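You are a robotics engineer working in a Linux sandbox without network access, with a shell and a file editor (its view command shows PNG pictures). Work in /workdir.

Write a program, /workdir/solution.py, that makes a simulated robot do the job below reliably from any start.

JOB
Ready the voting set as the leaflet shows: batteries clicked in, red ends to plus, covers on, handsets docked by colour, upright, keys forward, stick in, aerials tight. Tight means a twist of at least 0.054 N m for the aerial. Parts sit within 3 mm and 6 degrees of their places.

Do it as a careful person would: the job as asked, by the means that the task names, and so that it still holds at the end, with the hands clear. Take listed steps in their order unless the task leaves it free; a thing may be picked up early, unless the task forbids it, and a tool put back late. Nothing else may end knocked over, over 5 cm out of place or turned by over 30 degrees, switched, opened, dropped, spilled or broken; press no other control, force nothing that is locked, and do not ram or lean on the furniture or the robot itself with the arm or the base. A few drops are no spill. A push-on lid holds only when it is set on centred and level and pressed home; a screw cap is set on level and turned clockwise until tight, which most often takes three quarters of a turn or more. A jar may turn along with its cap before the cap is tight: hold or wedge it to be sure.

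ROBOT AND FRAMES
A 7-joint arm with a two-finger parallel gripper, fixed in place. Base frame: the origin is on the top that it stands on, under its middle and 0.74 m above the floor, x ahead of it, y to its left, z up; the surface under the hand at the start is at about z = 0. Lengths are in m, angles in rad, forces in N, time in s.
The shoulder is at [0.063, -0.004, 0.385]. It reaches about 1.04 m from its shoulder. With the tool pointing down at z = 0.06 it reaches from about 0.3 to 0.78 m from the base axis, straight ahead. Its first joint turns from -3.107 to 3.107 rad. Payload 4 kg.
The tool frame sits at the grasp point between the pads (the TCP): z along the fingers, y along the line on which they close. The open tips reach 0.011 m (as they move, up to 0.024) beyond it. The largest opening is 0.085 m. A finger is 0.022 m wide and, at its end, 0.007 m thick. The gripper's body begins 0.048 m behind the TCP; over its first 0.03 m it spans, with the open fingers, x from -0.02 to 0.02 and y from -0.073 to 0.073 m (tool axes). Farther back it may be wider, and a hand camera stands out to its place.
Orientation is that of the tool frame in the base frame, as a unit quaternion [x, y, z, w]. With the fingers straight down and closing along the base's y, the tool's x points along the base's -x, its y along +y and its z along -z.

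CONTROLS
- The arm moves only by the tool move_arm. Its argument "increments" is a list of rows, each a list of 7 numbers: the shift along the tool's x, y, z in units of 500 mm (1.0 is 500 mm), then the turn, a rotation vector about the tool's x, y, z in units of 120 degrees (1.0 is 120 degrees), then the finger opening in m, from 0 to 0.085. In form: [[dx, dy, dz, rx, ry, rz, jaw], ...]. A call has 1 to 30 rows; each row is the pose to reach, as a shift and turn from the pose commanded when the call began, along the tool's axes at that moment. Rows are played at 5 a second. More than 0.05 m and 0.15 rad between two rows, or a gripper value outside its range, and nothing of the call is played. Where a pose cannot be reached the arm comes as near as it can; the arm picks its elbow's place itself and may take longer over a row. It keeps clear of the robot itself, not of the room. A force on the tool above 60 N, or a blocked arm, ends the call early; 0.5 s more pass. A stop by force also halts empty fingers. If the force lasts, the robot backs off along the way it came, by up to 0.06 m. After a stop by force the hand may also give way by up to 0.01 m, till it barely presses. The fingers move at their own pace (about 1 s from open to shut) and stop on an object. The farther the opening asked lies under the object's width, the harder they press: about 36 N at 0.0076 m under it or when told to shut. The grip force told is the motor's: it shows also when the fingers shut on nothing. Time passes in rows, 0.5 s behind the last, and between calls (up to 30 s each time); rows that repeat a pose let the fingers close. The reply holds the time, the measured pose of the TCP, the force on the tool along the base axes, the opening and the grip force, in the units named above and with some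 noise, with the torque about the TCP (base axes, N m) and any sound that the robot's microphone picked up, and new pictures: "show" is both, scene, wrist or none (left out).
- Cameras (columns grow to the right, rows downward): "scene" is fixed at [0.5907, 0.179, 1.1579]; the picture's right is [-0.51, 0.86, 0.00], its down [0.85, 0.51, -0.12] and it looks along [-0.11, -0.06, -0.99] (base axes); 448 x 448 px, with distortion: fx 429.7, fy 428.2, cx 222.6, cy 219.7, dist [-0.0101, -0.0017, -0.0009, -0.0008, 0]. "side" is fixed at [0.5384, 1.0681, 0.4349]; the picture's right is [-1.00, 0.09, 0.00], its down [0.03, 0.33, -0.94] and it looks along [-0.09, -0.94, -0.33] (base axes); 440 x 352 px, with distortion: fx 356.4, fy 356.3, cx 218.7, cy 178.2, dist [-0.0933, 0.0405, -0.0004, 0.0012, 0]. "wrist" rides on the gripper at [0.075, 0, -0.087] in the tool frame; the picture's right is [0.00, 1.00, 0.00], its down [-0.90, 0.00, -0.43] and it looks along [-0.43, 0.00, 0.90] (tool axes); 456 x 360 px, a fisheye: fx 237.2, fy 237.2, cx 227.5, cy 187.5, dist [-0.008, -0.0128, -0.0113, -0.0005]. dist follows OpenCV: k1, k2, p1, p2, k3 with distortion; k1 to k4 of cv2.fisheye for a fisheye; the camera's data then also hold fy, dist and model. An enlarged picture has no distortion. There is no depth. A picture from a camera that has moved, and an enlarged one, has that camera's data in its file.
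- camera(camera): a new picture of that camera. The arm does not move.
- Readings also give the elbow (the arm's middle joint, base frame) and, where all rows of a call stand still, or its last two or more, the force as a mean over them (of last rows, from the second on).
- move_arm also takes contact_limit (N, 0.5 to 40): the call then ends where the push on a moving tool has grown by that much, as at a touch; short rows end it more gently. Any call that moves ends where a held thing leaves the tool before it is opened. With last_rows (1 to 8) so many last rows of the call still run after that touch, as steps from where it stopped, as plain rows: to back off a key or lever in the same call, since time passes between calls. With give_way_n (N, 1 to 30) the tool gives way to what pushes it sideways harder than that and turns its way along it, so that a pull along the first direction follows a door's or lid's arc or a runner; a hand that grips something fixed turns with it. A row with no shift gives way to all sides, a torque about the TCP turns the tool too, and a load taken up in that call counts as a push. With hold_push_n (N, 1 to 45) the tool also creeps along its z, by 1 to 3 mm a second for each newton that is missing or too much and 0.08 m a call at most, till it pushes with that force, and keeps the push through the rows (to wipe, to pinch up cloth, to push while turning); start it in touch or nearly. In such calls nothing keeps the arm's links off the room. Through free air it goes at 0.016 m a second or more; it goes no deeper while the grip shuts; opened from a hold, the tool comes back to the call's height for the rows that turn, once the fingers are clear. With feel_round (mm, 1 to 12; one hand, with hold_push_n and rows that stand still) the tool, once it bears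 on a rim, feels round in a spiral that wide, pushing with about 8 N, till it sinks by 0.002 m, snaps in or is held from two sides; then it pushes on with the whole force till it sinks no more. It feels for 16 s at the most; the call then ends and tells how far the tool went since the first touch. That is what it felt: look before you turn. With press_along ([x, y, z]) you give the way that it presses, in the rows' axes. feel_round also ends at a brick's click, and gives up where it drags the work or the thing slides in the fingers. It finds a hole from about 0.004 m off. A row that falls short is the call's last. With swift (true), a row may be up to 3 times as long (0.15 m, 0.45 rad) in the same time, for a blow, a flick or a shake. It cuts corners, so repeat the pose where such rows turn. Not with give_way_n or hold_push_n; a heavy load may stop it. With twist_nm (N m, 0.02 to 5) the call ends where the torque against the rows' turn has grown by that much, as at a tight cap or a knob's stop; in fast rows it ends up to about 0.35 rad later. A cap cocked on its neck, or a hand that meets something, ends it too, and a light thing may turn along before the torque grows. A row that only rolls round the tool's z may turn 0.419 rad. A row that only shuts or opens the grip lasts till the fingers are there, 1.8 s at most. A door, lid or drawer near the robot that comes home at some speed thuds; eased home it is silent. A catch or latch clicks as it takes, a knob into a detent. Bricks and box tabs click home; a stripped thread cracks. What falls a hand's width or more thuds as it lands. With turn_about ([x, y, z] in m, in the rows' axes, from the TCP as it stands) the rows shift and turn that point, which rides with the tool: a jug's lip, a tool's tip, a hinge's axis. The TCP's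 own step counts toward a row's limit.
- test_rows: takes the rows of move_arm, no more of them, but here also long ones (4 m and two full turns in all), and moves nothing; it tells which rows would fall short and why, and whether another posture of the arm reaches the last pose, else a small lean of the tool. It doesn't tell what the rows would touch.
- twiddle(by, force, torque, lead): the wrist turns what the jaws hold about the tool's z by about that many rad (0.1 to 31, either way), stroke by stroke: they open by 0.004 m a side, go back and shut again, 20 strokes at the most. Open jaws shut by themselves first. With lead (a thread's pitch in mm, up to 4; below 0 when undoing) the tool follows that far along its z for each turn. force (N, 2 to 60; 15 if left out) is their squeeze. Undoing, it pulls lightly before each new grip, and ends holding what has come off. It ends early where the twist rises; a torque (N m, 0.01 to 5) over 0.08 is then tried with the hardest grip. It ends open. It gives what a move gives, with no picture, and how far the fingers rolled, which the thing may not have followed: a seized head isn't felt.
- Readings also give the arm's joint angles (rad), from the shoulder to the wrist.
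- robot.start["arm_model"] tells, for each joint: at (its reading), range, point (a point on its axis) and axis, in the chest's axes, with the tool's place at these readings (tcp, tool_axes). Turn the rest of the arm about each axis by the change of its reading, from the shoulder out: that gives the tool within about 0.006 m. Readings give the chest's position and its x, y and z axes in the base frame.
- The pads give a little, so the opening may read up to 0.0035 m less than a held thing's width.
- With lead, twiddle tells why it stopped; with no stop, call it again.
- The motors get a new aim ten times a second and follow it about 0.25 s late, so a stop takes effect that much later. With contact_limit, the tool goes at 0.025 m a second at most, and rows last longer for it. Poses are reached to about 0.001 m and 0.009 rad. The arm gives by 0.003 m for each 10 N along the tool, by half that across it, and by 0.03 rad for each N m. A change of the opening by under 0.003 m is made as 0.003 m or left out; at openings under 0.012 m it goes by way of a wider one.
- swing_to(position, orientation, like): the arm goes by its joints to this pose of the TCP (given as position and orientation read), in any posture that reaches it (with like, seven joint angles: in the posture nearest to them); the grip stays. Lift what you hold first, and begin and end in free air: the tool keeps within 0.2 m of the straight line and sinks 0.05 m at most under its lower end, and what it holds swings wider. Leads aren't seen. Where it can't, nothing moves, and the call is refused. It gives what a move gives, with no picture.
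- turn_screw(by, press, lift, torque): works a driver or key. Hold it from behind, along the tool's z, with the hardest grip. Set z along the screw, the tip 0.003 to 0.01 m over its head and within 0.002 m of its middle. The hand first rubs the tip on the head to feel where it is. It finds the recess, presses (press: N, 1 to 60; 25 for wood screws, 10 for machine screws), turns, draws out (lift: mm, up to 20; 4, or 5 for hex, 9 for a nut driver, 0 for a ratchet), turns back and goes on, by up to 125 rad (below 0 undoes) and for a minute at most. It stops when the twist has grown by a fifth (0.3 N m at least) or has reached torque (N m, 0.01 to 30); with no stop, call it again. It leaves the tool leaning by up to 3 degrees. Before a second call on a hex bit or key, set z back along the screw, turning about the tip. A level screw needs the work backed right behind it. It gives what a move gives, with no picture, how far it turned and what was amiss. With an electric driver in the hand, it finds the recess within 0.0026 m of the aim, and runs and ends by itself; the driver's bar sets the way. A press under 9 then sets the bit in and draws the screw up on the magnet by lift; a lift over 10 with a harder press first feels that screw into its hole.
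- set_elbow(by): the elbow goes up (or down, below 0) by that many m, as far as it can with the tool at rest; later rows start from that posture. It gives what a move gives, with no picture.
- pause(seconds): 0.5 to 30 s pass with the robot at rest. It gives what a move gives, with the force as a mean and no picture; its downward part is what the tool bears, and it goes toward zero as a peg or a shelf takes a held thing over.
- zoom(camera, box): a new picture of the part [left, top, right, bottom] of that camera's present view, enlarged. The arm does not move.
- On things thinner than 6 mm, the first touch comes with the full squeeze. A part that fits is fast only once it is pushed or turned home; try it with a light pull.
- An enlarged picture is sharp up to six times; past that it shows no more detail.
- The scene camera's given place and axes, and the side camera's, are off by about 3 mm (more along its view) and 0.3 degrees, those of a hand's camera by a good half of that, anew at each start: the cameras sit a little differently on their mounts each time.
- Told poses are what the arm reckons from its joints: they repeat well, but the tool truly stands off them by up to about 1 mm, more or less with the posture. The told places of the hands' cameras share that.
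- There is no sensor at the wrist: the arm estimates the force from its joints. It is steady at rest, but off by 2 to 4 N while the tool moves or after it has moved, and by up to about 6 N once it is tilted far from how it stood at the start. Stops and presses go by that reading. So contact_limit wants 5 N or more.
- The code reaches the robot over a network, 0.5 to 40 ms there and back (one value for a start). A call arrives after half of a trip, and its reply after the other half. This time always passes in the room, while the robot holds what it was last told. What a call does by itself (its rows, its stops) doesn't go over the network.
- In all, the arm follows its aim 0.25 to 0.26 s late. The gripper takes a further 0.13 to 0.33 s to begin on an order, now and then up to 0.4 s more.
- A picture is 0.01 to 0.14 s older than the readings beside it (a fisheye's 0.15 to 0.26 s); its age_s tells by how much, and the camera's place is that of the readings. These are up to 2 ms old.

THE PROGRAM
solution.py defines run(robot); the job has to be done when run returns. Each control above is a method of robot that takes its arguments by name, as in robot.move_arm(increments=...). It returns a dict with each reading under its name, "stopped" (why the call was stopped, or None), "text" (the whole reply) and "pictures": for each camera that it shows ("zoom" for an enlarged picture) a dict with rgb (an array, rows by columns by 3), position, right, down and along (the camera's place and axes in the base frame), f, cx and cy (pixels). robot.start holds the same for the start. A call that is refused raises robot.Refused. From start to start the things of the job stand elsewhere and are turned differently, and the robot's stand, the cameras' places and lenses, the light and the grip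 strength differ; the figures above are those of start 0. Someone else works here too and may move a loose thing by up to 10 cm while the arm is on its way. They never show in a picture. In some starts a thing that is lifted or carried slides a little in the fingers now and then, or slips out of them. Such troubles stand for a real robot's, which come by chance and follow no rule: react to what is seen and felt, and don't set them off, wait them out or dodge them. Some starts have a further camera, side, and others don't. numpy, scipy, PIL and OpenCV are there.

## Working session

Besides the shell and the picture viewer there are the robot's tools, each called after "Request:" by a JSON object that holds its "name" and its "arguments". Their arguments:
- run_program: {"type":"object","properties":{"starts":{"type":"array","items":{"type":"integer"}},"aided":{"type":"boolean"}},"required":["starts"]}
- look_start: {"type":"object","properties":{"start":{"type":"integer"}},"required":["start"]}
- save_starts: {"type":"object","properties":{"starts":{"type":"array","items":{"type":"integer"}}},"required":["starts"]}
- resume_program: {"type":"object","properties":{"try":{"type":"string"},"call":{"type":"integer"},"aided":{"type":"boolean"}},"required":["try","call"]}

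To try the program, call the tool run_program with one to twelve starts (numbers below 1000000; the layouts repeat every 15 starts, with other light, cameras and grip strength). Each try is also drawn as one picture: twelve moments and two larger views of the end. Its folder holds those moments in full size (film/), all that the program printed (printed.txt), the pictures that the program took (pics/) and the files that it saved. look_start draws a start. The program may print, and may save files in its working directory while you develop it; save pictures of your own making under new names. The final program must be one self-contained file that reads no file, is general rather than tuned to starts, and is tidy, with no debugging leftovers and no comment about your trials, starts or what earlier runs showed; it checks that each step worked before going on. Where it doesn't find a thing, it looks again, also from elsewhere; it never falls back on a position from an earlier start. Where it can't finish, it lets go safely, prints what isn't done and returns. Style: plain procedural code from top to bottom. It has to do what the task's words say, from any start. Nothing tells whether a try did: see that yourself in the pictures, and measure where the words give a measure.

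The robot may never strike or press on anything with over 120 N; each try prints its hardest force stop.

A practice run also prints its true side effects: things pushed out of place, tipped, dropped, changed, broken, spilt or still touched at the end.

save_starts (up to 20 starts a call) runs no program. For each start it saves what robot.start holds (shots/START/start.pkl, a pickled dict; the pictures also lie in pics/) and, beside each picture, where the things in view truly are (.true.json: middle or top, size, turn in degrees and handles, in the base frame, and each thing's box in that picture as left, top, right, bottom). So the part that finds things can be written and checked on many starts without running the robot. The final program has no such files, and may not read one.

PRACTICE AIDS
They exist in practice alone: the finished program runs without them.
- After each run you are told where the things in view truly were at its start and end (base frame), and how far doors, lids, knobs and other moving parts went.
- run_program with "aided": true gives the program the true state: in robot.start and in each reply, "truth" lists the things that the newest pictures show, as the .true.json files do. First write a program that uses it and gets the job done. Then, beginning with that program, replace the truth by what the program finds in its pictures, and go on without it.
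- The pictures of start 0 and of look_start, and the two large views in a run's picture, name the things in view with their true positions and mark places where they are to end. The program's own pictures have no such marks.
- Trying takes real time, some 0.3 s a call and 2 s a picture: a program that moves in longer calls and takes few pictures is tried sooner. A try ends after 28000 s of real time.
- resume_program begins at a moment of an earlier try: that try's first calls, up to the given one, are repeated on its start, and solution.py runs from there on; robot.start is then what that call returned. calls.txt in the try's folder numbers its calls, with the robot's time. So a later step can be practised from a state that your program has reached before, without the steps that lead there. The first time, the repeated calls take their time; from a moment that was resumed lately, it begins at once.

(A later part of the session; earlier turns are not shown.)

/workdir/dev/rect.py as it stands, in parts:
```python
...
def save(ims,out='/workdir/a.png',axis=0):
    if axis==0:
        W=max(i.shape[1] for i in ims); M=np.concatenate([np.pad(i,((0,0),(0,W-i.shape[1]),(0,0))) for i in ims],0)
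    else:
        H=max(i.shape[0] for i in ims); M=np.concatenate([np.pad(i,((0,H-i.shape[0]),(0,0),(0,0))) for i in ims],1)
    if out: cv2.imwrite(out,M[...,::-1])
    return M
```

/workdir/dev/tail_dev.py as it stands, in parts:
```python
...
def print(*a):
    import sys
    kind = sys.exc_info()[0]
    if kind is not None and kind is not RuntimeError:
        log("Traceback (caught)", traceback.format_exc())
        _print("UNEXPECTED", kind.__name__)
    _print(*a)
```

Request:
{"name": "run_program", "arguments": {"starts": [184,185,186,187,188,189,190,191,192,193,194,195]}}

```text
start 184: the program ran to its end; ended at 1455 s after 1092 calls; force stops 0; side effects: none; picture: runs/061_start184/film.png
truly, at the start (base frame, m): voting dock middle [0.67, -0.14, 0.027], turned 134.0 degrees; blue voting handset middle [0.638, -0.263, 0.012], turned -44.0 degrees; green voting handset middle [0.544, -0.407, 0.012], turned -73.0 degrees; orange voting handset middle [0.475, -0.172, 0.012], turned 84.0 degrees; battery middle [0.289, -0.13, 0.007], turned -24.0 degrees; battery middle [0.364, 0.082, 0.007], turned -159.0 degrees; blue battery cover middle [0.313, 0.182, 0.006], turned -68.0 degrees; battery middle [0.366, -0.305, 0.007], turned 141.0 degrees; battery middle [0.195, -0.189, 0.007], turned 106.0 degrees; green battery cover middle [0.481, 0.056, 0.006], turned 74.0 degrees; battery middle [0.507, -0.039, 0.007], turned 106.0 degrees; battery middle [0.387, 0.22, 0.007], turned -104.0 degrees; orange battery cover middle [0.477, 0.197, 0.006], turned -14.0 degrees; aerial middle [0.746, -0.32, 0.05], turned -45.0 degrees; aerial middle [0.817, -0.39, 0.05], turned -45.0 degrees; receiver stick middle [0.781, -0.355, 0.035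], turned -45.0 degrees
truly, at the end (base frame, m): voting dock middle [0.67, -0.14, 0.027], turned 134.0 degrees; blue voting handset middle [0.738, -0.186, 0.083], turned -136.0 degrees; green voting handset middle [0.682, -0.128, 0.083], turned -135.0 degrees; orange voting handset middle [0.626, -0.072, 0.083], turned -136.0 degrees; battery middle [0.744, -0.193, 0.086], turned 135.0 degrees; battery middle [0.676, -0.122, 0.086], turned -46.0 degrees; blue battery cover middle [0.734, -0.19, 0.086], turned -141.0 degrees; battery middle [0.632, -0.078, 0.086], turned -53.0 degrees; battery middle [0.731, -0.18, 0.086], turned -47.0 degrees; green battery cover middle [0.678, -0.133, 0.086], turned -137.0 degrees; battery middle [0.619, -0.066, 0.086], turned 136.0 degrees; battery middle [0.688, -0.135, 0.086], turned 99.0 degrees; orange battery cover middle [0.622, -0.076, 0.086], turned 43.0 degrees; aerial middle [0.722, -0.253, 0.091], turned -178.0 degrees; aerial middle [0.558, -0.085, 0.091], turned -46.0 degrees; receiver stick middle [0.614, -0.139, 0.058], turned -46.0 degrees
The voting set is ready.

start 185: the program ran to its end; ended at 1454 s after 1061 calls; force stops 0; side effects: none; picture: runs/061_start185/film.png
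truly, at the start (base frame, m): voting dock middle [0.66, -0.171, 0.027], turned -52.0 degrees; blue voting handset middle [0.559, -0.303, 0.012], turned 132.0 degrees; green voting handset middle [0.667, -0.402, 0.012], turned -47.0 degrees; orange voting handset middle [0.456, -0.187, 0.012], turned -45.0 degrees; battery middle [0.29, 0.225, 0.007], turned -123.0 degrees; battery middle [0.453, 0.176, 0.007], turned -18.0 degrees; blue battery cover middle [0.304, 0.128, 0.006], turned 80.0 degrees; battery middle [0.51, 0.042, 0.007], turned -25.0 degrees; battery middle [0.272, -0.124, 0.007], turned -131.0 degrees; green battery cover middle [0.483, -0.038, 0.006], turned -106.0 degrees; battery middle [0.354, -0.204, 0.007], turned -127.0 degrees; battery middle [0.48, -0.325, 0.007], turned 50.0 degrees; orange battery cover middle [0.409, 0.091, 0.006], turned -43.0 degrees; aerial middle [0.72, -0.36, 0.05], turned -41.0 degrees; aerial middle [0.795, -0.426, 0.05], turned -41.0 degrees; receiver stick middle [0.758, -0.393, 0.035], turned -41.0 degrees
truly, at the end (base frame, m): voting dock middle [0.632, -0.162, 0.027], turned -55.0 degrees; blue voting handset middle [0.573, -0.105, 0.083], turned 35.0 degrees; green voting handset middle [0.62, -0.172, 0.083], turned 35.0 degrees; orange voting handset middle [0.665, -0.238, 0.083], turned 33.0 degrees; battery middle [0.579, -0.112, 0.086], turned -50.0 degrees; battery middle [0.615, -0.164, 0.086], turned -54.0 degrees; blue battery cover middle [0.578, -0.102, 0.086], turned 34.0 degrees; battery middle [0.625, -0.179, 0.086], turned 124.0 degrees; battery middle [0.569, -0.097, 0.086], turned -101.0 degrees; green battery cover middle [0.625, -0.168, 0.086], turned -143.0 degrees; battery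 middle [0.66, -0.23, 0.086], turned -55.0 degrees; battery middle [0.671, -0.245, 0.086], turned -55.0 degrees; orange battery cover middle [0.67, -0.234, 0.086], turned 27.0 degrees; aerial middle [0.599, -0.042, 0.091], turned 37.0 degrees; aerial middle [0.734, -0.234, 0.091], turned -99.0 degrees; receiver stick middle [0.688, -0.172, 0.058], turned -55.0 degrees
The voting set is ready.

start 186: the program ran to its end; ended at 1519 s after 1095 calls; force stops 0; side effects: none; picture: runs/061_start186/film.png
truly, at the start (base frame, m): voting dock middle [0.483, 0.014, 0.027], turned -134.0 degrees; blue voting handset middle [0.355, 0.058, 0.012], turned -143.0 degrees; green voting handset middle [0.233, 0.104, 0.012], turned -108.0 degrees; orange voting handset middle [0.449, 0.195, 0.012], turned -129.0 degrees; battery middle [0.693, 0.502, 0.007], turned 173.0 degrees; battery middle [0.67, 0.267, 0.007], turned 67.0 degrees; blue battery cover middle [0.789, 0.3, 0.006], turned -66.0 degrees; battery middle [0.336, 0.212, 0.007], turned -155.0 degrees; battery middle [0.725, 0.09, 0.007], turned 142.0 degrees; green battery cover middle [0.607, 0.185, 0.006], turned 101.0 degrees; battery middle [0.396, 0.386, 0.007], turned -93.0 degrees; battery middle [0.5, 0.347, 0.007], turned 174.0 degrees; orange battery cover middle [0.744, 0.168, 0.006], turned 45.0 degrees; aerial middle [0.314, -0.065, 0.05], turned -128.0 degrees; aerial middle [0.253, -0.144, 0.05], turned -128.0 degrees; receiver stick middle [0.283, -0.104, 0.035], turned -128.0 degrees
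truly, at the end (base frame, m): voting dock middle [0.482, 0.014, 0.027], turned -134.0 degrees; blue voting handset middle [0.526, 0.083, 0.083], turned -44.0 degrees; green voting handset middle [0.471, 0.025, 0.083], turned -44.0 degrees; orange voting handset middle [0.415, -0.033, 0.083], turned -44.0 degrees; battery middle [0.533, 0.089, 0.086], turned 21.0 degrees; battery middle [0.478, 0.031, 0.086], turned -133.0 degrees; blue battery cover middle [0.531, 0.079, 0.086], turned 23.0 degrees; battery middle [0.422, -0.027, 0.086], turned -132.0 degrees; battery middle [0.52, 0.076, 0.086], turned 46.0 degrees; green battery cover middle [0.476, 0.021, 0.086], turned 51.0 degrees; battery middle [0.465, 0.018, 0.086], turned 45.0 degrees; battery middle [0.409, -0.04, 0.086], turned 45.0 degrees; orange battery cover middle [0.42, -0.037, 0.086], turned 136.0 degrees; aerial middle [0.431, -0.1, 0.091], turned -88.0 degrees; aerial middle [0.593, 0.069, 0.091], turned -130.0 degrees; receiver stick middle [0.483, -0.042, 0.058], turned -134.0 degrees
the orange cover: the orange cover was not between the fingers
The voting set is ready.

start 187: the program ran to its end; ended at 1620 s after 1180 calls; force stops 0; side effects: none; picture: runs/061_start187/film.png
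truly, at the start (base frame, m): voting dock middle [0.475, 0.073, 0.027], turned -151.0 degrees; blue voting handset middle [0.336, 0.133, 0.012], turned -139.0 degrees; green voting handset middle [0.258, 0.171, 0.012], turned -142.0 degrees; orange voting handset middle [0.374, 0.389, 0.012], turned -32.0 degrees; battery middle [0.586, 0.506, 0.007], turned -13.0 degrees; battery middle [0.445, 0.229, 0.007], turned 19.0 degrees; blue battery cover middle [0.815, 0.375, 0.006], turned -161.0 degrees; battery middle [0.678, 0.349, 0.007], turned 30.0 degrees; battery middle [0.494, 0.281, 0.007], turned 14.0 degrees; green battery cover middle [0.621, 0.261, 0.006], turned -119.0 degrees; battery middle [0.746, 0.429, 0.007], turned 141.0 degrees; battery middle [0.479, 0.437, 0.007], turned 8.0 degrees; orange battery cover middle [0.743, 0.247, 0.006], turned 160.0 degrees; aerial middle [0.289, -0.09, 0.05], turned -119.0 degrees; aerial middle [0.241, -0.177, 0.05], turned -119.0 degrees; receiver stick middle [0.265, -0.133, 0.035], turned -119.0 degrees
truly, at the end (base frame, m): voting dock middle [0.475, 0.073, 0.027], turned -150.0 degrees; blue voting handset middle [0.538, 0.127, 0.083], turned -60.0 degrees; green voting handset middle [0.467, 0.087, 0.083], turned -61.0 degrees; orange voting handset middle [0.398, 0.048, 0.083], turned -61.0 degrees; battery middle [0.53, 0.122, 0.086], turned 28.0 degrees; battery middle [0.391, 0.043, 0.086], turned -150.0 degrees; blue battery cover middle [0.541, 0.122, 0.086], turned 23.0 degrees; battery middle [0.475, 0.091, 0.086], turned 29.0 degrees; battery middle [0.406, 0.052, 0.086], turned -150.0 degrees; green battery cover middle [0.47, 0.082, 0.086], turned 27.0 degrees; battery middle [0.546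, 0.131, 0.086], turned -149.0 degrees; battery middle [0.459, 0.082, 0.086], turned 29.0 degrees; orange battery cover middle [0.401, 0.043, 0.086], turned 43.0 degrees; aerial middle [0.395, -0.021, 0.091], turned -102.0 degrees; aerial middle [0.598, 0.095, 0.091], turned -105.0 degrees; receiver stick middle [0.461, 0.019, 0.058], turned -151.0 degrees
batteries in the orange handset: the battery 4 was not between the fingers
The voting set is ready.

start 188: the program ran to its end; ended at 1470 s after 1045 calls; force stops 0; side effects: none; picture: runs/061_start188/film.png
truly, at the start (base frame, m): voting dock middle [0.532, -0.01, 0.027], turned -136.0 degrees; blue voting handset middle [0.324, 0.155, 0.012], turned -116.0 degrees; green voting handset middle [0.2, 0.052, 0.012], turned -125.0 degrees; orange voting handset middle [0.452, 0.229, 0.012], turned -25.0 degrees; battery middle [0.586, 0.42, 0.007], turned 54.0 degrees; battery middle [0.644, 0.258, 0.007], turned 21.0 degrees; blue battery cover middle [0.826, 0.295, 0.006], turned 168.0 degrees; battery middle [0.492, 0.409, 0.007], turned 36.0 degrees; battery middle [0.54, 0.369, 0.007], turned 82.0 degrees; green battery cover middle [0.599, 0.189, 0.006], turned -137.0 degrees; battery middle [0.481, 0.32, 0.007], turned -30.0 degrees; battery middle [0.717, 0.296, 0.007], turned 56.0 degrees; orange battery cover middle [0.711, 0.134, 0.006], turned -86.0 degrees; aerial middle [0.343, -0.21, 0.05], turned -155.0 degrees; aerial middle [0.253, -0.253, 0.05], turned -155.0 degrees; receiver stick middle [0.298, -0.232, 0.035], turned -155.0 degrees
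truly, at the end (base frame, m): voting dock middle [0.532, -0.01, 0.027], turned -136.0 degrees; blue voting handset middle [0.579, 0.057, 0.083], turned -46.0 degrees; green voting handset middle [0.521, 0.001, 0.083], turned -48.0 degrees; orange voting handset middle [0.463, -0.054, 0.083], turned -47.0 degrees; battery middle [0.528, 0.007, 0.086], turned -136.0 degrees; battery middle [0.586, 0.062, 0.086], turned -135.0 degrees; blue battery cover middle [0.583, 0.052, 0.086], turned -46.0 degrees; battery middle [0.515, -0.006, 0.086], turned 44.0 degrees; battery middle [0.47, -0.048, 0.086], turned 43.0 degrees; green battery cover middle [0.525, -0.003, 0.086], turned -57.0 degrees; battery middle [0.457, -0.061, 0.086], turned 103.0 degrees; battery middle [0.573, 0.05, 0.086], turned -134.0 degrees; orange battery cover middle [0.468, -0.058, 0.086], turned -102.0 degrees; aerial middle [0.477, -0.121, 0.091], turned -134.0 degrees; aerial middle [0.645, 0.041, 0.091], turned -45.0 degrees; receiver stick middle [0.531, -0.066, 0.058], turned -136.0 degrees
batteries in the orange handset: the battery 6 slipped out of the fingers
docking the orange handset: the orange handset slipped out of the fingers
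docking the green handset: the green handset slipped out of the fingers
The voting set is ready.

start 189: the program ran to its end; ended at 1580 s after 1130 calls; force stops 0; side effects: none; picture: runs/061_start189/film.png
truly, at the start (base frame, m): voting dock middle [0.47, -0.031, 0.027], turned -118.0 degrees; blue voting handset middle [0.297, 0.038, 0.012], turned -120.0 degrees; green voting handset middle [0.201, -0.152, 0.012], turned -144.0 degrees; orange voting handset middle [0.33, 0.202, 0.012], turned -137.0 degrees; battery middle [0.401, 0.136, 0.007], turned -171.0 degrees; battery middle [0.872, 0.236, 0.007], turned 99.0 degrees; blue battery cover middle [0.686, 0.424, 0.006], turned -41.0 degrees; battery middle [0.69, 0.152, 0.007], turned -50.0 degrees; battery middle [0.689, 0.054, 0.007], turned 169.0 degrees; green battery cover middle [0.6, 0.122, 0.006], turned -132.0 degrees; battery middle [0.758, 0.165, 0.007], turned -34.0 degrees; battery middle [0.444, 0.336, 0.007], turned 85.0 degrees; orange battery cover middle [0.697, 0.234, 0.006], turned -142.0 degrees; aerial middle [0.344, -0.232, 0.05], turned -165.0 degrees; aerial middle [0.247, -0.257, 0.05], turned -165.0 degrees; receiver stick middle [0.296, -0.244, 0.035], turned -165.0 degrees
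truly, at the end (base frame, m): voting dock middle [0.47, -0.03, 0.027], turned -118.0 degrees; blue voting handset middle [0.494, 0.047, 0.083], turned -28.0 degrees; green voting handset middle [0.456, -0.024, 0.083], turned -30.0 degrees; orange voting handset middle [0.419, -0.094, 0.083], turned -28.0 degrees; battery middle [0.415, -0.102, 0.086], turned 61.0 degrees; battery middle [0.49, 0.039, 0.086], turned 62.0 degrees; blue battery cover middle [0.499, 0.044, 0.086], turned -37.0 degrees; battery middle [0.453, -0.032, 0.086], turned 62.0 degrees; battery middle [0.498, 0.055, 0.086], turned -116.0 degrees; green battery cover middle [0.462, -0.027, 0.086], turned -20.0 degrees; battery middle [0.461, -0.016, 0.086], turned 62.0 degrees; battery middle [0.424, -0.087, 0.086], turned 59.0 degrees; orange battery cover middle [0.425, -0.097, 0.086], turned -23.0 degrees; aerial middle [0.453, -0.153, 0.091], turned -160.0 degrees; aerial middle [0.562, 0.054, 0.091], turned -159.0 degrees; receiver stick middle [0.487, -0.085, 0.058], turned -118.0 degrees
batteries in the green handset: the battery 2 slipped out of the fingers
docking the green handset: the green handset slipped out of the fingers
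The voting set is ready.

start 190: the program ran to its end; ended at 1399 s after 981 calls; force stops 0; side effects: none; picture: runs/061_start190/film.png
truly, at the start (base frame, m): voting dock middle [0.38, -0.117, 0.027], turned -116.0 degrees; blue voting handset middle [0.229, 0.023, 0.012], turned -22.0 degrees; green voting handset middle [0.099, -0.201, 0.012], turned -114.0 degrees; orange voting handset middle [0.293, 0.122, 0.012], turned 108.0 degrees; battery middle [0.422, 0.089, 0.007], turned -31.0 degrees; battery middle [0.397, 0.37, 0.007], turned -179.0 degrees; blue battery cover middle [0.69, 0.236, 0.006], turned -137.0 degrees; battery middle [0.413, 0.27, 0.007], turned 168.0 degrees; battery middle [0.566, 0.385, 0.007], turned -23.0 degrees; green battery cover middle [0.509, 0.067, 0.006], turned -149.0 degrees; battery middle [0.609, 0.037, 0.007], turned -48.0 degrees; battery middle [0.603, 0.159, 0.007], turned 162.0 degrees; orange battery cover middle [0.7, 0.109, 0.006], turned 161.0 degrees; aerial middle [0.25, -0.304, 0.05], turned -129.0 degrees; aerial middle [0.187, -0.382, 0.05], turned -129.0 degrees; receiver stick middle [0.219, -0.343, 0.035], turned -129.0 degrees
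truly, at the end (base frame, m): voting dock middle [0.38, -0.117, 0.027], turned -116.0 degrees; blue voting handset middle [0.401, -0.039, 0.083], turned -28.0 degrees; green voting handset middle [0.367, -0.11, 0.083], turned -26.0 degrees; orange voting handset middle [0.331, -0.182, 0.083], turned -26.0 degrees; battery middle [0.371, -0.102, 0.086], turned -115.0 degrees; battery middle [0.335, -0.175, 0.086], turned -104.0 degrees; blue battery cover middle [0.407, -0.042, 0.086], turned 171.0 degrees; battery middle [0.327, -0.191, 0.086], turned -115.0 degrees; battery middle [0.363, -0.118, 0.086], turned 63.0 degrees; green battery cover middle [0.372, -0.113, 0.086], turned 153.0 degrees; battery middle [0.398, -0.047, 0.086], turned 64.0 degrees; battery middle [0.406, -0.031, 0.086], turned 64.0 degrees; orange battery cover middle [0.336, -0.185, 0.086], turned -30.0 degrees; aerial middle [0.47, -0.03, 0.091], turned -115.0 degrees; aerial middle [0.366, -0.24, 0.091], turned -114.0 degrees; receiver stick middle [0.399, -0.17, 0.058], turned -117.0 degrees
The voting set is ready.

start 191: the program ran to its end; ended at 1336 s after 967 calls; force stops 0; side effects: none; picture: runs/061_start191/film.png
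truly, at the start (base frame, m): voting dock middle [0.513, 0.015, 0.027], turned -144.0 degrees; blue voting handset middle [0.341, 0.106, 0.012], turned 122.0 degrees; green voting handset middle [0.229, -0.002, 0.012], turned -124.0 degrees; orange voting handset middle [0.391, 0.317, 0.012], turned -71.0 degrees; battery middle [0.466, 0.229, 0.007], turned 37.0 degrees; battery middle [0.482, 0.176, 0.007], turned -102.0 degrees; blue battery cover middle [0.782, 0.361, 0.006], turned 90.0 degrees; battery middle [0.752, 0.174, 0.007], turned 28.0 degrees; battery middle [0.565, 0.459, 0.007], turned 34.0 degrees; green battery cover middle [0.616, 0.196, 0.006], turned -45.0 degrees; battery middle [0.805, 0.15, 0.007], turned 35.0 degrees; battery middle [0.513, 0.35, 0.007], turned 136.0 degrees; orange battery cover middle [0.695, 0.244, 0.006], turned -114.0 degrees; aerial middle [0.364, -0.109, 0.05], turned -103.0 degrees; aerial middle [0.342, -0.206, 0.05], turned -103.0 degrees; receiver stick middle [0.353, -0.157, 0.035], turned -103.0 degrees
truly, at the end (base frame, m): voting dock middle [0.513, 0.015, 0.027], turned -144.0 degrees; blue voting handset middle [0.568, 0.074, 0.083], turned -55.0 degrees; green voting handset middle [0.503, 0.027, 0.083], turned -55.0 degrees; orange voting handset middle [0.439, -0.019, 0.083], turned -54.0 degrees; battery middle [0.432, -0.025, 0.086], turned -144.0 degrees; blue battery cover middle [0.571, 0.069, 0.086], turned 137.0 degrees; battery middle [0.496, 0.022, 0.086], turned 35.0 degrees; battery middle [0.575, 0.079, 0.086], turned -144.0 degrees; green battery cover middle [0.507, 0.022, 0.086], turned 13.0 degrees; battery middle [0.561, 0.068, 0.086], turned 33.0 degrees; battery middle [0.446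, -0.014, 0.086], turned -144.0 degrees; orange battery cover middle [0.442, -0.024, 0.086], turned -38.0 degrees; aerial middle [0.632, 0.048, 0.091], turned -52.0 degrees; aerial middle [0.442, -0.088, 0.091], turned -97.0 degrees; receiver stick middle [0.503, -0.041, 0.058], turned -145.0 degrees; aerial rack middle [0.353, -0.157, 0.011], turned -103.0 degrees
The voting set is ready.

start 192: the program ran to its end; ended at 1463 s after 1048 calls; force stops 0; side effects: none; picture: runs/061_start192/film.png
truly, at the start (base frame, m): voting dock middle [0.443, -0.006, 0.027], turned -135.0 degrees; blue voting handset middle [0.349, 0.077, 0.012], turned -138.0 degrees; green voting handset middle [0.195, 0.046, 0.012], turned -147.0 degrees; orange voting handset middle [0.399, 0.28, 0.012], turned -165.0 degrees; battery middle [0.667, 0.077, 0.007], turned -30.0 degrees; battery middle [0.582, 0.458, 0.007], turned 46.0 degrees; blue battery cover middle [0.777, 0.406, 0.006], turned -102.0 degrees; battery middle [0.836, 0.181, 0.007], turned 166.0 degrees; battery middle [0.609, 0.241, 0.007], turned 46.0 degrees; green battery cover middle [0.607, 0.153, 0.006], turned -110.0 degrees; battery middle [0.478, 0.2, 0.007], turned 0.0 degrees; battery middle [0.42, 0.156, 0.007], turned 16.0 degrees; orange battery cover middle [0.715, 0.189, 0.006], turned -111.0 degrees; aerial middle [0.324, -0.181, 0.05], turned -152.0 degrees; aerial middle [0.235, -0.228, 0.05], turned -152.0 degrees; receiver stick middle [0.279, -0.205, 0.035], turned -152.0 degrees
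truly, at the end (base frame, m): voting dock middle [0.443, -0.006, 0.027], turned -135.0 degrees; blue voting handset middle [0.489, 0.061, 0.083], turned -46.0 degrees; green voting handset middle [0.432, 0.004, 0.083], turned -46.0 degrees; orange voting handset middle [0.375, -0.051, 0.083], turned -46.0 degrees; battery middle [0.438, 0.01, 0.086], turned -135.0 degrees; battery middle [0.426, -0.002, 0.086], turned 50.0 degrees; blue battery cover middle [0.494, 0.057, 0.086], turned 33.0 degrees; battery middle [0.496, 0.067, 0.086], turned -135.0 degrees; battery middle [0.484, 0.054, 0.086], turned 82.0 degrees; green battery cover middle [0.436, 0.0, 0.086], turned -34.0 degrees; battery middle [0.381, -0.045, 0.086], turned -135.0 degrees; battery middle [0.368, -0.058, 0.086], turned 39.0 degrees; orange battery cover middle [0.379, -0.056, 0.086], turned 43.0 degrees; aerial middle [0.389, -0.118, 0.091], turned -133.0 degrees; aerial middle [0.556, 0.046, 0.091], turned -133.0 degrees; receiver stick middle [0.442, -0.063, 0.058], turned -136.0 degrees
The voting set is ready.

start 193: the program ran to its end; ended at 1555 s after 1139 calls; force stops 0; side effects: none; picture: runs/061_start193/film.png
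truly, at the start (base frame, m): voting dock middle [0.399, -0.008, 0.027], turned -150.0 degrees; blue voting handset middle [0.31, 0.113, 0.012], turned -133.0 degrees; green voting handset middle [0.17, 0.138, 0.012], turned -168.0 degrees; orange voting handset middle [0.344, 0.262, 0.012], turned -124.0 degrees; battery middle [0.792, 0.236, 0.007], turned 143.0 degrees; battery middle [0.29, 0.378, 0.007], turned -164.0 degrees; blue battery cover middle [0.686, 0.462, 0.006], turned 157.0 degrees; battery middle [0.478, 0.426, 0.007], turned -88.0 degrees; battery middle [0.699, 0.091, 0.007], turned -159.0 degrees; green battery cover middle [0.535, 0.182, 0.006], turned -94.0 degrees; battery middle [0.723, 0.17, 0.007], turned 41.0 degrees; battery middle [0.263, 0.182, 0.007], turned 150.0 degrees; orange battery cover middle [0.621, 0.126, 0.006], turned -150.0 degrees; aerial middle [0.27, -0.168, 0.05], turned -165.0 degrees; aerial middle [0.173, -0.194, 0.05], turned -165.0 degrees; receiver stick middle [0.221, -0.181, 0.035], turned -165.0 degrees
truly, at the end (base frame, m): voting dock middle [0.399, -0.008, 0.027], turned -150.0 degrees; blue voting handset middle [0.46, 0.045, 0.083], turned -61.0 degrees; green voting handset middle [0.391, 0.006, 0.083], turned -61.0 degrees; orange voting handset middle [0.322, -0.034, 0.083], turned -61.0 degrees; battery middle [0.468, 0.049, 0.086], turned 23.0 degrees; battery middle [0.33, -0.03, 0.086], turned -150.0 degrees; blue battery cover middle [0.463, 0.039, 0.086], turned -144.0 degrees; battery middle [0.383, 0.001, 0.086], turned -146.0 degrees; battery middle [0.453, 0.04, 0.086], turned 27.0 degrees; green battery cover middle [0.394, 0.001, 0.086], turned -53.0 degrees; battery middle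 [0.399, 0.01, 0.086], turned 30.0 degrees; battery middle [0.314, -0.038, 0.086], turned 30.0 degrees; orange battery cover middle [0.325, -0.039, 0.086], turned -150.0 degrees; aerial middle [0.318, -0.103, 0.091], turned 169.0 degrees; aerial middle [0.521, 0.013, 0.091], turned -56.0 degrees; receiver stick middle [0.384, -0.063, 0.058], turned -150.0 degrees
batteries in the blue handset: the battery 6 cannot be brought to its place
the green cover: the green cover slipped out of the fingers
The voting set is ready.

start 194: the program ran to its end; ended at 1439 s after 1029 calls; force stops 0; side effects: none; picture: runs/061_start194/film.png
truly, at the start (base frame, m): voting dock middle [0.384, -0.076, 0.027], turned -134.0 degrees; blue voting handset middle [0.21, 0.012, 0.012], turned 124.0 degrees; green voting handset middle [0.129, -0.153, 0.012], turned -111.0 degrees; orange voting handset middle [0.326, 0.178, 0.012], turned -55.0 degrees; battery middle [0.656, 0.323, 0.007], turned -11.0 degrees; battery middle [0.69, 0.022, 0.007], turned -74.0 degrees; blue battery cover middle [0.838, 0.203, 0.006], turned -168.0 degrees; battery middle [0.419, 0.372, 0.007], turned 34.0 degrees; battery middle [0.533, 0.021, 0.007], turned -54.0 degrees; green battery cover middle [0.606, 0.073, 0.006], turned -145.0 degrees; battery middle [0.502, 0.359, 0.007], turned -161.0 degrees; battery middle [0.489, 0.442, 0.007], turned 12.0 degrees; orange battery cover middle [0.64, 0.199, 0.006], turned -68.0 degrees; aerial middle [0.291, -0.25, 0.05], turned -169.0 degrees; aerial middle [0.193, -0.27, 0.05], turned -169.0 degrees; receiver stick middle [0.242, -0.26, 0.035], turned -169.0 degrees
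truly, at the end (base frame, m): voting dock middle [0.385, -0.075, 0.027], turned -134.0 degrees; blue voting handset middle [0.429, -0.007, 0.083], turned -46.0 degrees; green voting handset middle [0.373, -0.064, 0.083], turned -46.0 degrees; orange voting handset middle [0.318, -0.122, 0.083], turned -44.0 degrees; battery middle [0.38, -0.058, 0.086], turned 46.0 degrees; battery middle [0.423, -0.014, 0.086], turned 46.0 degrees; blue battery cover middle [0.433, -0.011, 0.086], turned 115.0 degrees; battery middle [0.312, -0.129, 0.086], turned 44.0 degrees; battery middle [0.436, -0.001, 0.086], turned 112.0 degrees; green battery cover middle [0.378, -0.068, 0.086], turned -134.0 degrees; battery middle [0.324, -0.116, 0.086], turned -132.0 degrees; battery middle [0.367, -0.071, 0.086], turned 46.0 degrees; orange battery cover middle [0.322, -0.126, 0.086], turned -34.0 degrees; aerial middle [0.334, -0.188, 0.091], turned -130.0 degrees; aerial middle [0.496, -0.02, 0.091], turned -87.0 degrees; receiver stick middle [0.386, -0.131, 0.058], turned -134.0 degrees
The voting set is ready.

start 195: the program ran to its end; ended at 1451 s after 1064 calls; force stops 0; side effects: none; picture: runs/061_start195/film.png
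truly, at the start (base frame, m): voting dock middle [0.385, -0.044, 0.027], turned -134.0 degrees; blue voting handset middle [0.234, 0.08, 0.012], turned 129.0 degrees; green voting handset middle [0.123, -0.135, 0.012], turned -114.0 degrees; orange voting handset middle [0.316, 0.168, 0.012], turned 9.0 degrees; battery middle [0.668, 0.247, 0.007], turned -132.0 degrees; battery middle [0.626, 0.201, 0.007], turned 114.0 degrees; blue battery cover middle [0.815, 0.184, 0.006], turned -168.0 degrees; battery middle [0.557, 0.448, 0.007], turned -89.0 degrees; battery middle [0.425, 0.395, 0.007], turned 67.0 degrees; green battery cover middle [0.536, 0.131, 0.006], turned -140.0 degrees; battery middle [0.53, -0.037, 0.007], turned -110.0 degrees; battery middle [0.391, 0.286, 0.007], turned 140.0 degrees; orange battery cover middle [0.612, 0.069, 0.006], turned -119.0 degrees; aerial middle [0.231, -0.161, 0.05], turned -127.0 degrees; aerial middle [0.171, -0.241, 0.05], turned -127.0 degrees; receiver stick middle [0.201, -0.201, 0.035], turned -127.0 degrees
truly, at the end (base frame, m): voting dock middle [0.386, -0.044, 0.027], turned -134.0 degrees; blue voting handset middle [0.43, 0.025, 0.083], turned -44.0 degrees; green voting handset middle [0.375, -0.034, 0.083], turned -45.0 degrees; orange voting handset middle [0.319, -0.091, 0.083], turned -45.0 degrees; battery middle [0.424, 0.018, 0.086], turned 46.0 degrees; battery middle [0.381, -0.027, 0.086], turned -134.0 degrees; blue battery cover middle [0.435, 0.02, 0.086], turned -75.0 degrees; battery middle [0.369, -0.04, 0.086], turned 47.0 degrees; battery middle [0.326, -0.085, 0.086], turned 46.0 degrees; green battery cover middle [0.379, -0.038, 0.086], turned -141.0 degrees; battery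 middle [0.437, 0.031, 0.086], turned -134.0 degrees; battery middle [0.313, -0.098, 0.086], turned -134.0 degrees; orange battery cover middle [0.323, -0.095, 0.086], turned 54.0 degrees; aerial middle [0.497, 0.011, 0.091], turned -86.0 degrees; aerial middle [0.335, -0.158, 0.091], turned -86.0 degrees; receiver stick middle [0.387, -0.101, 0.058], turned -135.0 degrees
The voting set is ready.
```

View /workdir/runs/061_start191/film.png

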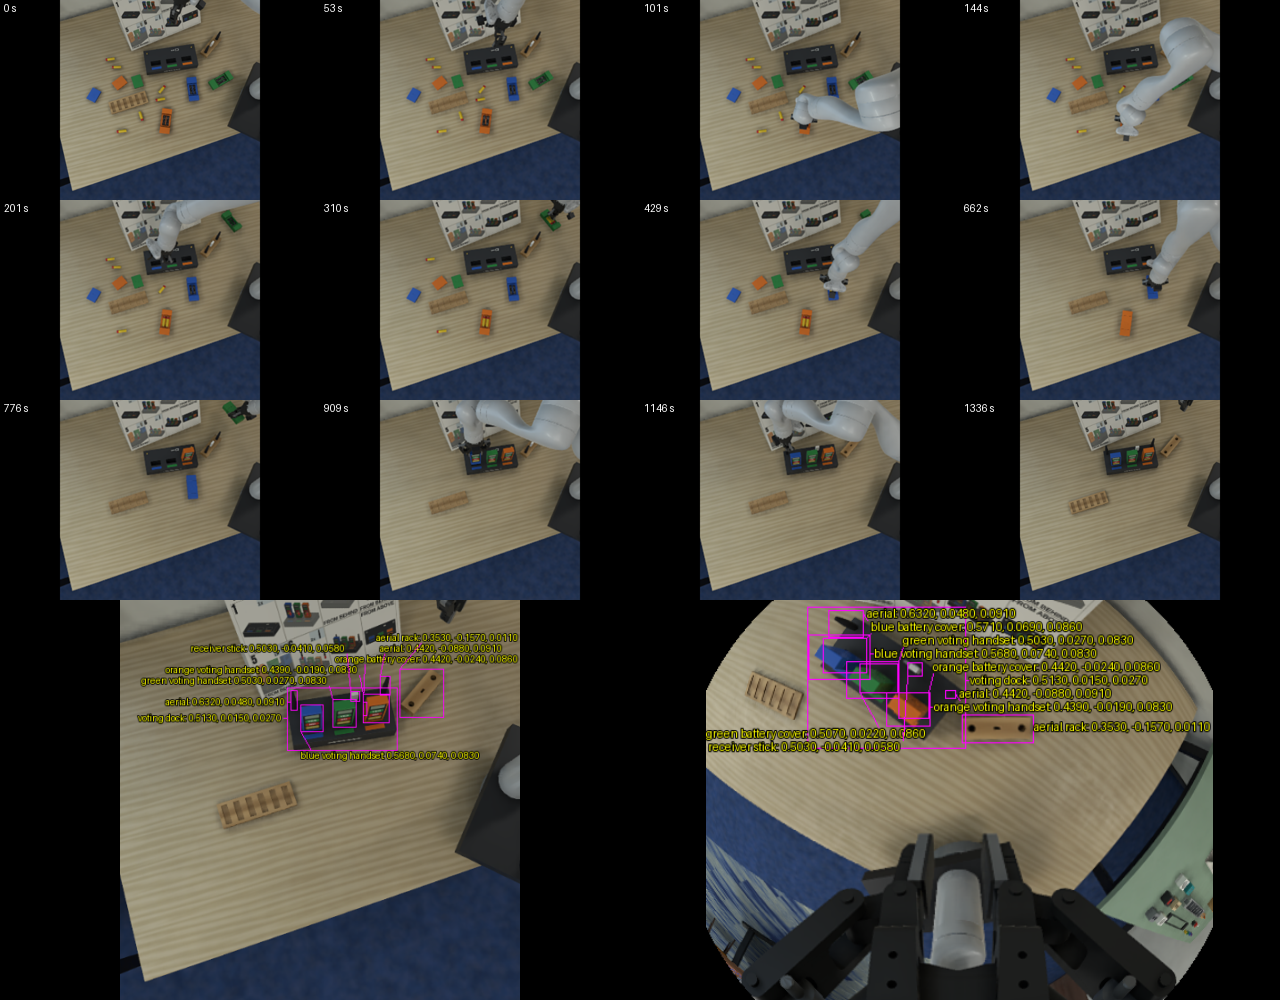

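```bash
cd /workdir/runs/061_start191; ls | head -20; ls film; ls pics | wc -l; cat printed.txt; grep -n -i "click" calls.txt | cut -c1-200 | head -40; sed -n 1,8p calls.txt | cut -c1-250
```

```text
calls.txt
film
film.png
pics
printed.txt
solution.py
00_0s.png
01_53s.png
02_101s.png
03_144s.png
04_201s.png
05_310s.png
06_429s.png
07_662s.png
08_776s.png
09_909s.png
10_1146s.png
11_1336s.png
250
The voting set is ready.
1 2.8 s move_arm
2 11.2 s swing_to
3 12.2 s pause
4 12.2 s zoom
5 12.2 s zoom
6 12.3 s zoom
7 12.3 s zoom
8 27.6 s swing_to
```

```bash
cd /workdir/runs/061_start191; ls pics | grep -v json | tr '\n' ' ' | cut -c1-3000; echo; awk '$2>180 && $2<640 && ($4=="zoom"||$4=="camera")' calls.txt | tr '\n' ';' | cut -c1-2500
```

```text
000_scene.png 000_side.png 000_wrist.png 005_zoom.png 006_zoom.png 007_zoom.png 008_zoom.png 013_wrist.png 014_zoom.png 018_zoom.png 024_zoom.png 030_wrist.png 036_wrist.png 037_zoom.png 042_wrist.png 043_zoom.png 056_zoom.png 057_wrist.png 058_zoom.png 092_wrist.png 093_zoom.png 1004_zoom.png 106_zoom.png 107_wrist.png 108_zoom.png 147_wrist.png 148_zoom.png 163_zoom.png 164_wrist.png 178_wrist.png 179_zoom.png 186_wrist.png 187_zoom.png 203_zoom.png 204_wrist.png 205_zoom.png 244_wrist.png 245_zoom.png 263_zoom.png 264_wrist.png 265_zoom.png 298_wrist.png 299_zoom.png 304_wrist.png 305_zoom.png 319_zoom.png 320_wrist.png 321_zoom.png 359_wrist.png 360_zoom.png 374_zoom.png 375_wrist.png 394_wrist.png 395_zoom.png 409_zoom.png 410_wrist.png 411_zoom.png 444_wrist.png 445_zoom.png 458_zoom.png 459_wrist.png 460_zoom.png 504_wrist.png 505_zoom.png 519_zoom.png 520_wrist.png 521_zoom.png 563_wrist.png 564_zoom.png 579_zoom.png 580_wrist.png 597_wrist.png 598_zoom.png 607_zoom.png 608_wrist.png 609_zoom.png 647_wrist.png 648_zoom.png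 662_zoom.png 663_wrist.png 682_wrist.png 683_zoom.png 696_zoom.png 697_wrist.png 698_zoom.png 705_zoom.png 725_wrist.png 726_zoom.png 738_zoom.png 739_wrist.png 755_wrist.png 756_zoom.png 767_zoom.png 768_wrist.png 769_zoom.png 777_zoom.png 797_wrist.png 798_zoom.png 811_zoom.png 812_wrist.png 826_wrist.png 827_zoom.png 839_zoom.png 840_wrist.png 841_zoom.png 850_zoom.png 884_wrist.png 885_zoom.png 895_zoom.png 896_wrist.png 897_zoom.png 904_zoom.png 929_wrist.png 930_zoom.png 941_zoom.png 945_zoom.png 946_wrist.png 947_zoom.png 956_zoom.png 979_wrist.png 980_zoom.png 991_zoom.png 994_zoom.png 995_wrist.png 996_zoom.png 

139 180.1 s zoom;140 180.1 s camera;153 195.0 s camera;154 195.1 s zoom;160 203.2 s camera;161 203.3 s zoom;175 222.9 s zoom;176 223.1 s camera;177 223.1 s zoom;214 260.8 s camera;215 260.9 s zoom;231 286.3 s zoom;232 286.6 s camera;233 286.7 s zoom;264 317.1 s camera;265 317.1 s zoom;270 325.0 s camera;271 325.0 s zoom;284 342.6 s zoom;285 342.6 s camera;286 342.6 s zoom;322 379.9 s camera;323 379.9 s zoom;336 396.7 s zoom;337 396.9 s camera;355 414.5 s camera;356 414.6 s zoom;369 430.8 s zoom;370 430.9 s camera;371 430.9 s zoom;403 463.7 s camera;404 463.7 s zoom;416 479.7 s zoom;417 479.8 s camera;418 479.8 s zoom;461 521.0 s camera;462 521.0 s zoom;475 542.2 s zoom;476 542.3 s camera;477 542.3 s zoom;518 586.8 s camera;519 586.9 s zoom;533 607.6 s zoom;534 607.6 s camera;550 629.3 s camera;551 629.4 s zoom;
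```

```bash
cd /workdir/runs/061_start191/pics; python3 -c "
from PIL import Image, ImageDraw
ns=['179_zoom','187_zoom','245_zoom','299_zoom','305_zoom','360_zoom','395_zoom','445_zoom','505_zoom','564_zoom','598_zoom','648_zoom']
W=Image.new('RGB',(4*330,3*330))
for i,n in enumerate(ns):
    im=Image.open(n+'.png').convert('RGB'); im.thumbnail((328,328)); ImageDraw.Draw(im).text((4,4),n,fill=(255,0,255)); W.paste(im,(i%4*330,i//4*330))
W.save('/workdir/dev/a.png')"
```

```text
(no output)
```

View /workdir/dev/a.png

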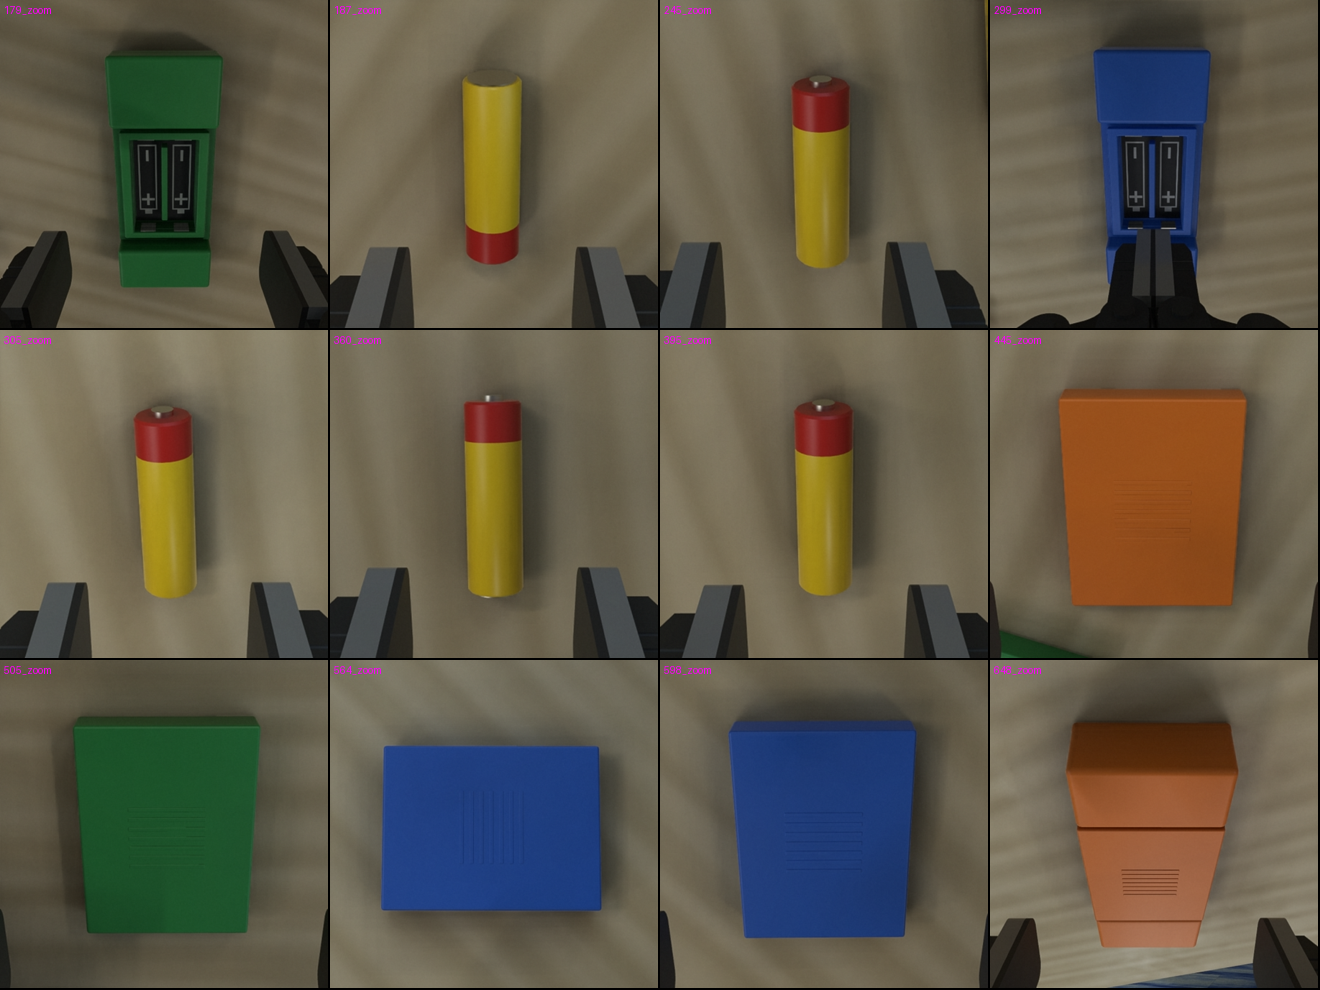

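```bash
cd /workdir/runs/061_start191; python3 -c "
from PIL import Image, ImageDraw
ns=['film/05_310s','film/06_429s','pics/264_wrist','pics/298_wrist','pics/504_wrist','pics/519_zoom','pics/520_wrist','pics/521_zoom','pics/458_zoom']
W=Image.new('RGB',(3*450,3*400))
for i,n in enumerate(ns):
    im=Image.open(n+'.png').convert('RGB'); print(n,im.size)
    if n.startswith('film'):
        w,h=im.size; im=im.crop((int(w*.72),0,w,int(h*.25))).resize((448,398),Image.LANCZOS)
    im.thumbnail((448,398)); ImageDraw.Draw(im).text((4,4),n,fill=(255,0,255)); W.paste(im,(i%3*450,i//3*400))
W.save('/workdir/dev/a.png')"
```

```text
film/05_310s (640, 400)
film/06_429s (640, 400)
pics/264_wrist (456, 360)
pics/298_wrist (456, 360)
pics/504_wrist (456, 360)
pics/519_zoom (456, 456)
pics/520_wrist (456, 360)
pics/521_zoom (456, 456)
pics/458_zoom (456, 456)
```

View /workdir/dev/a.png

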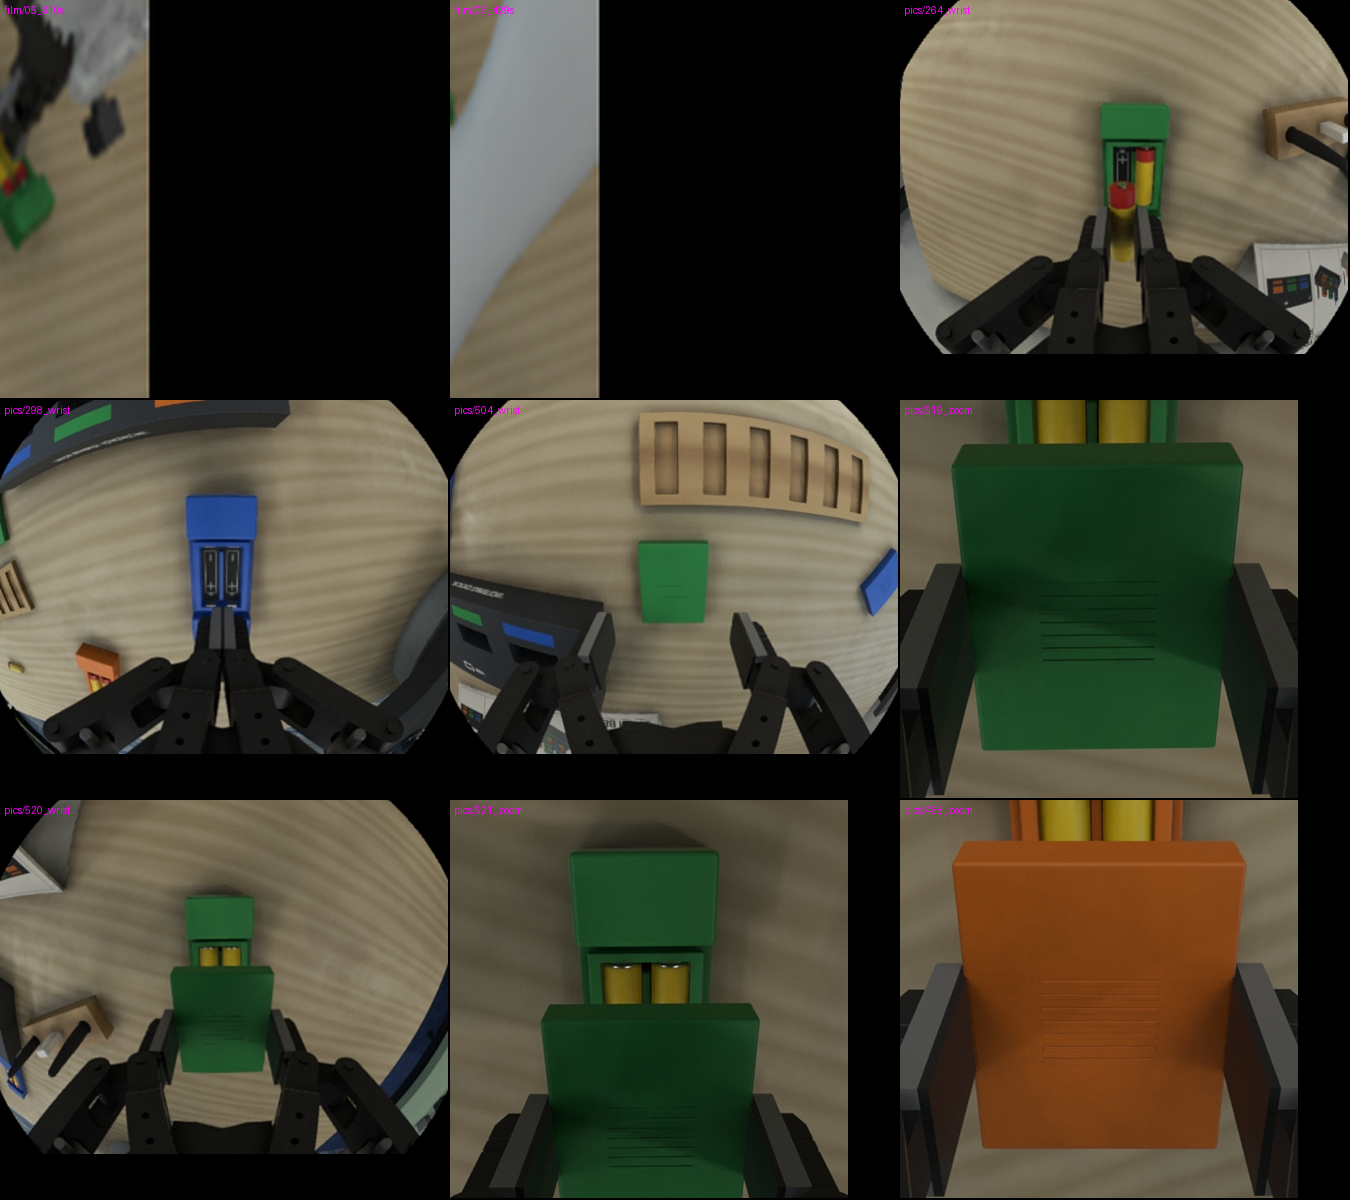

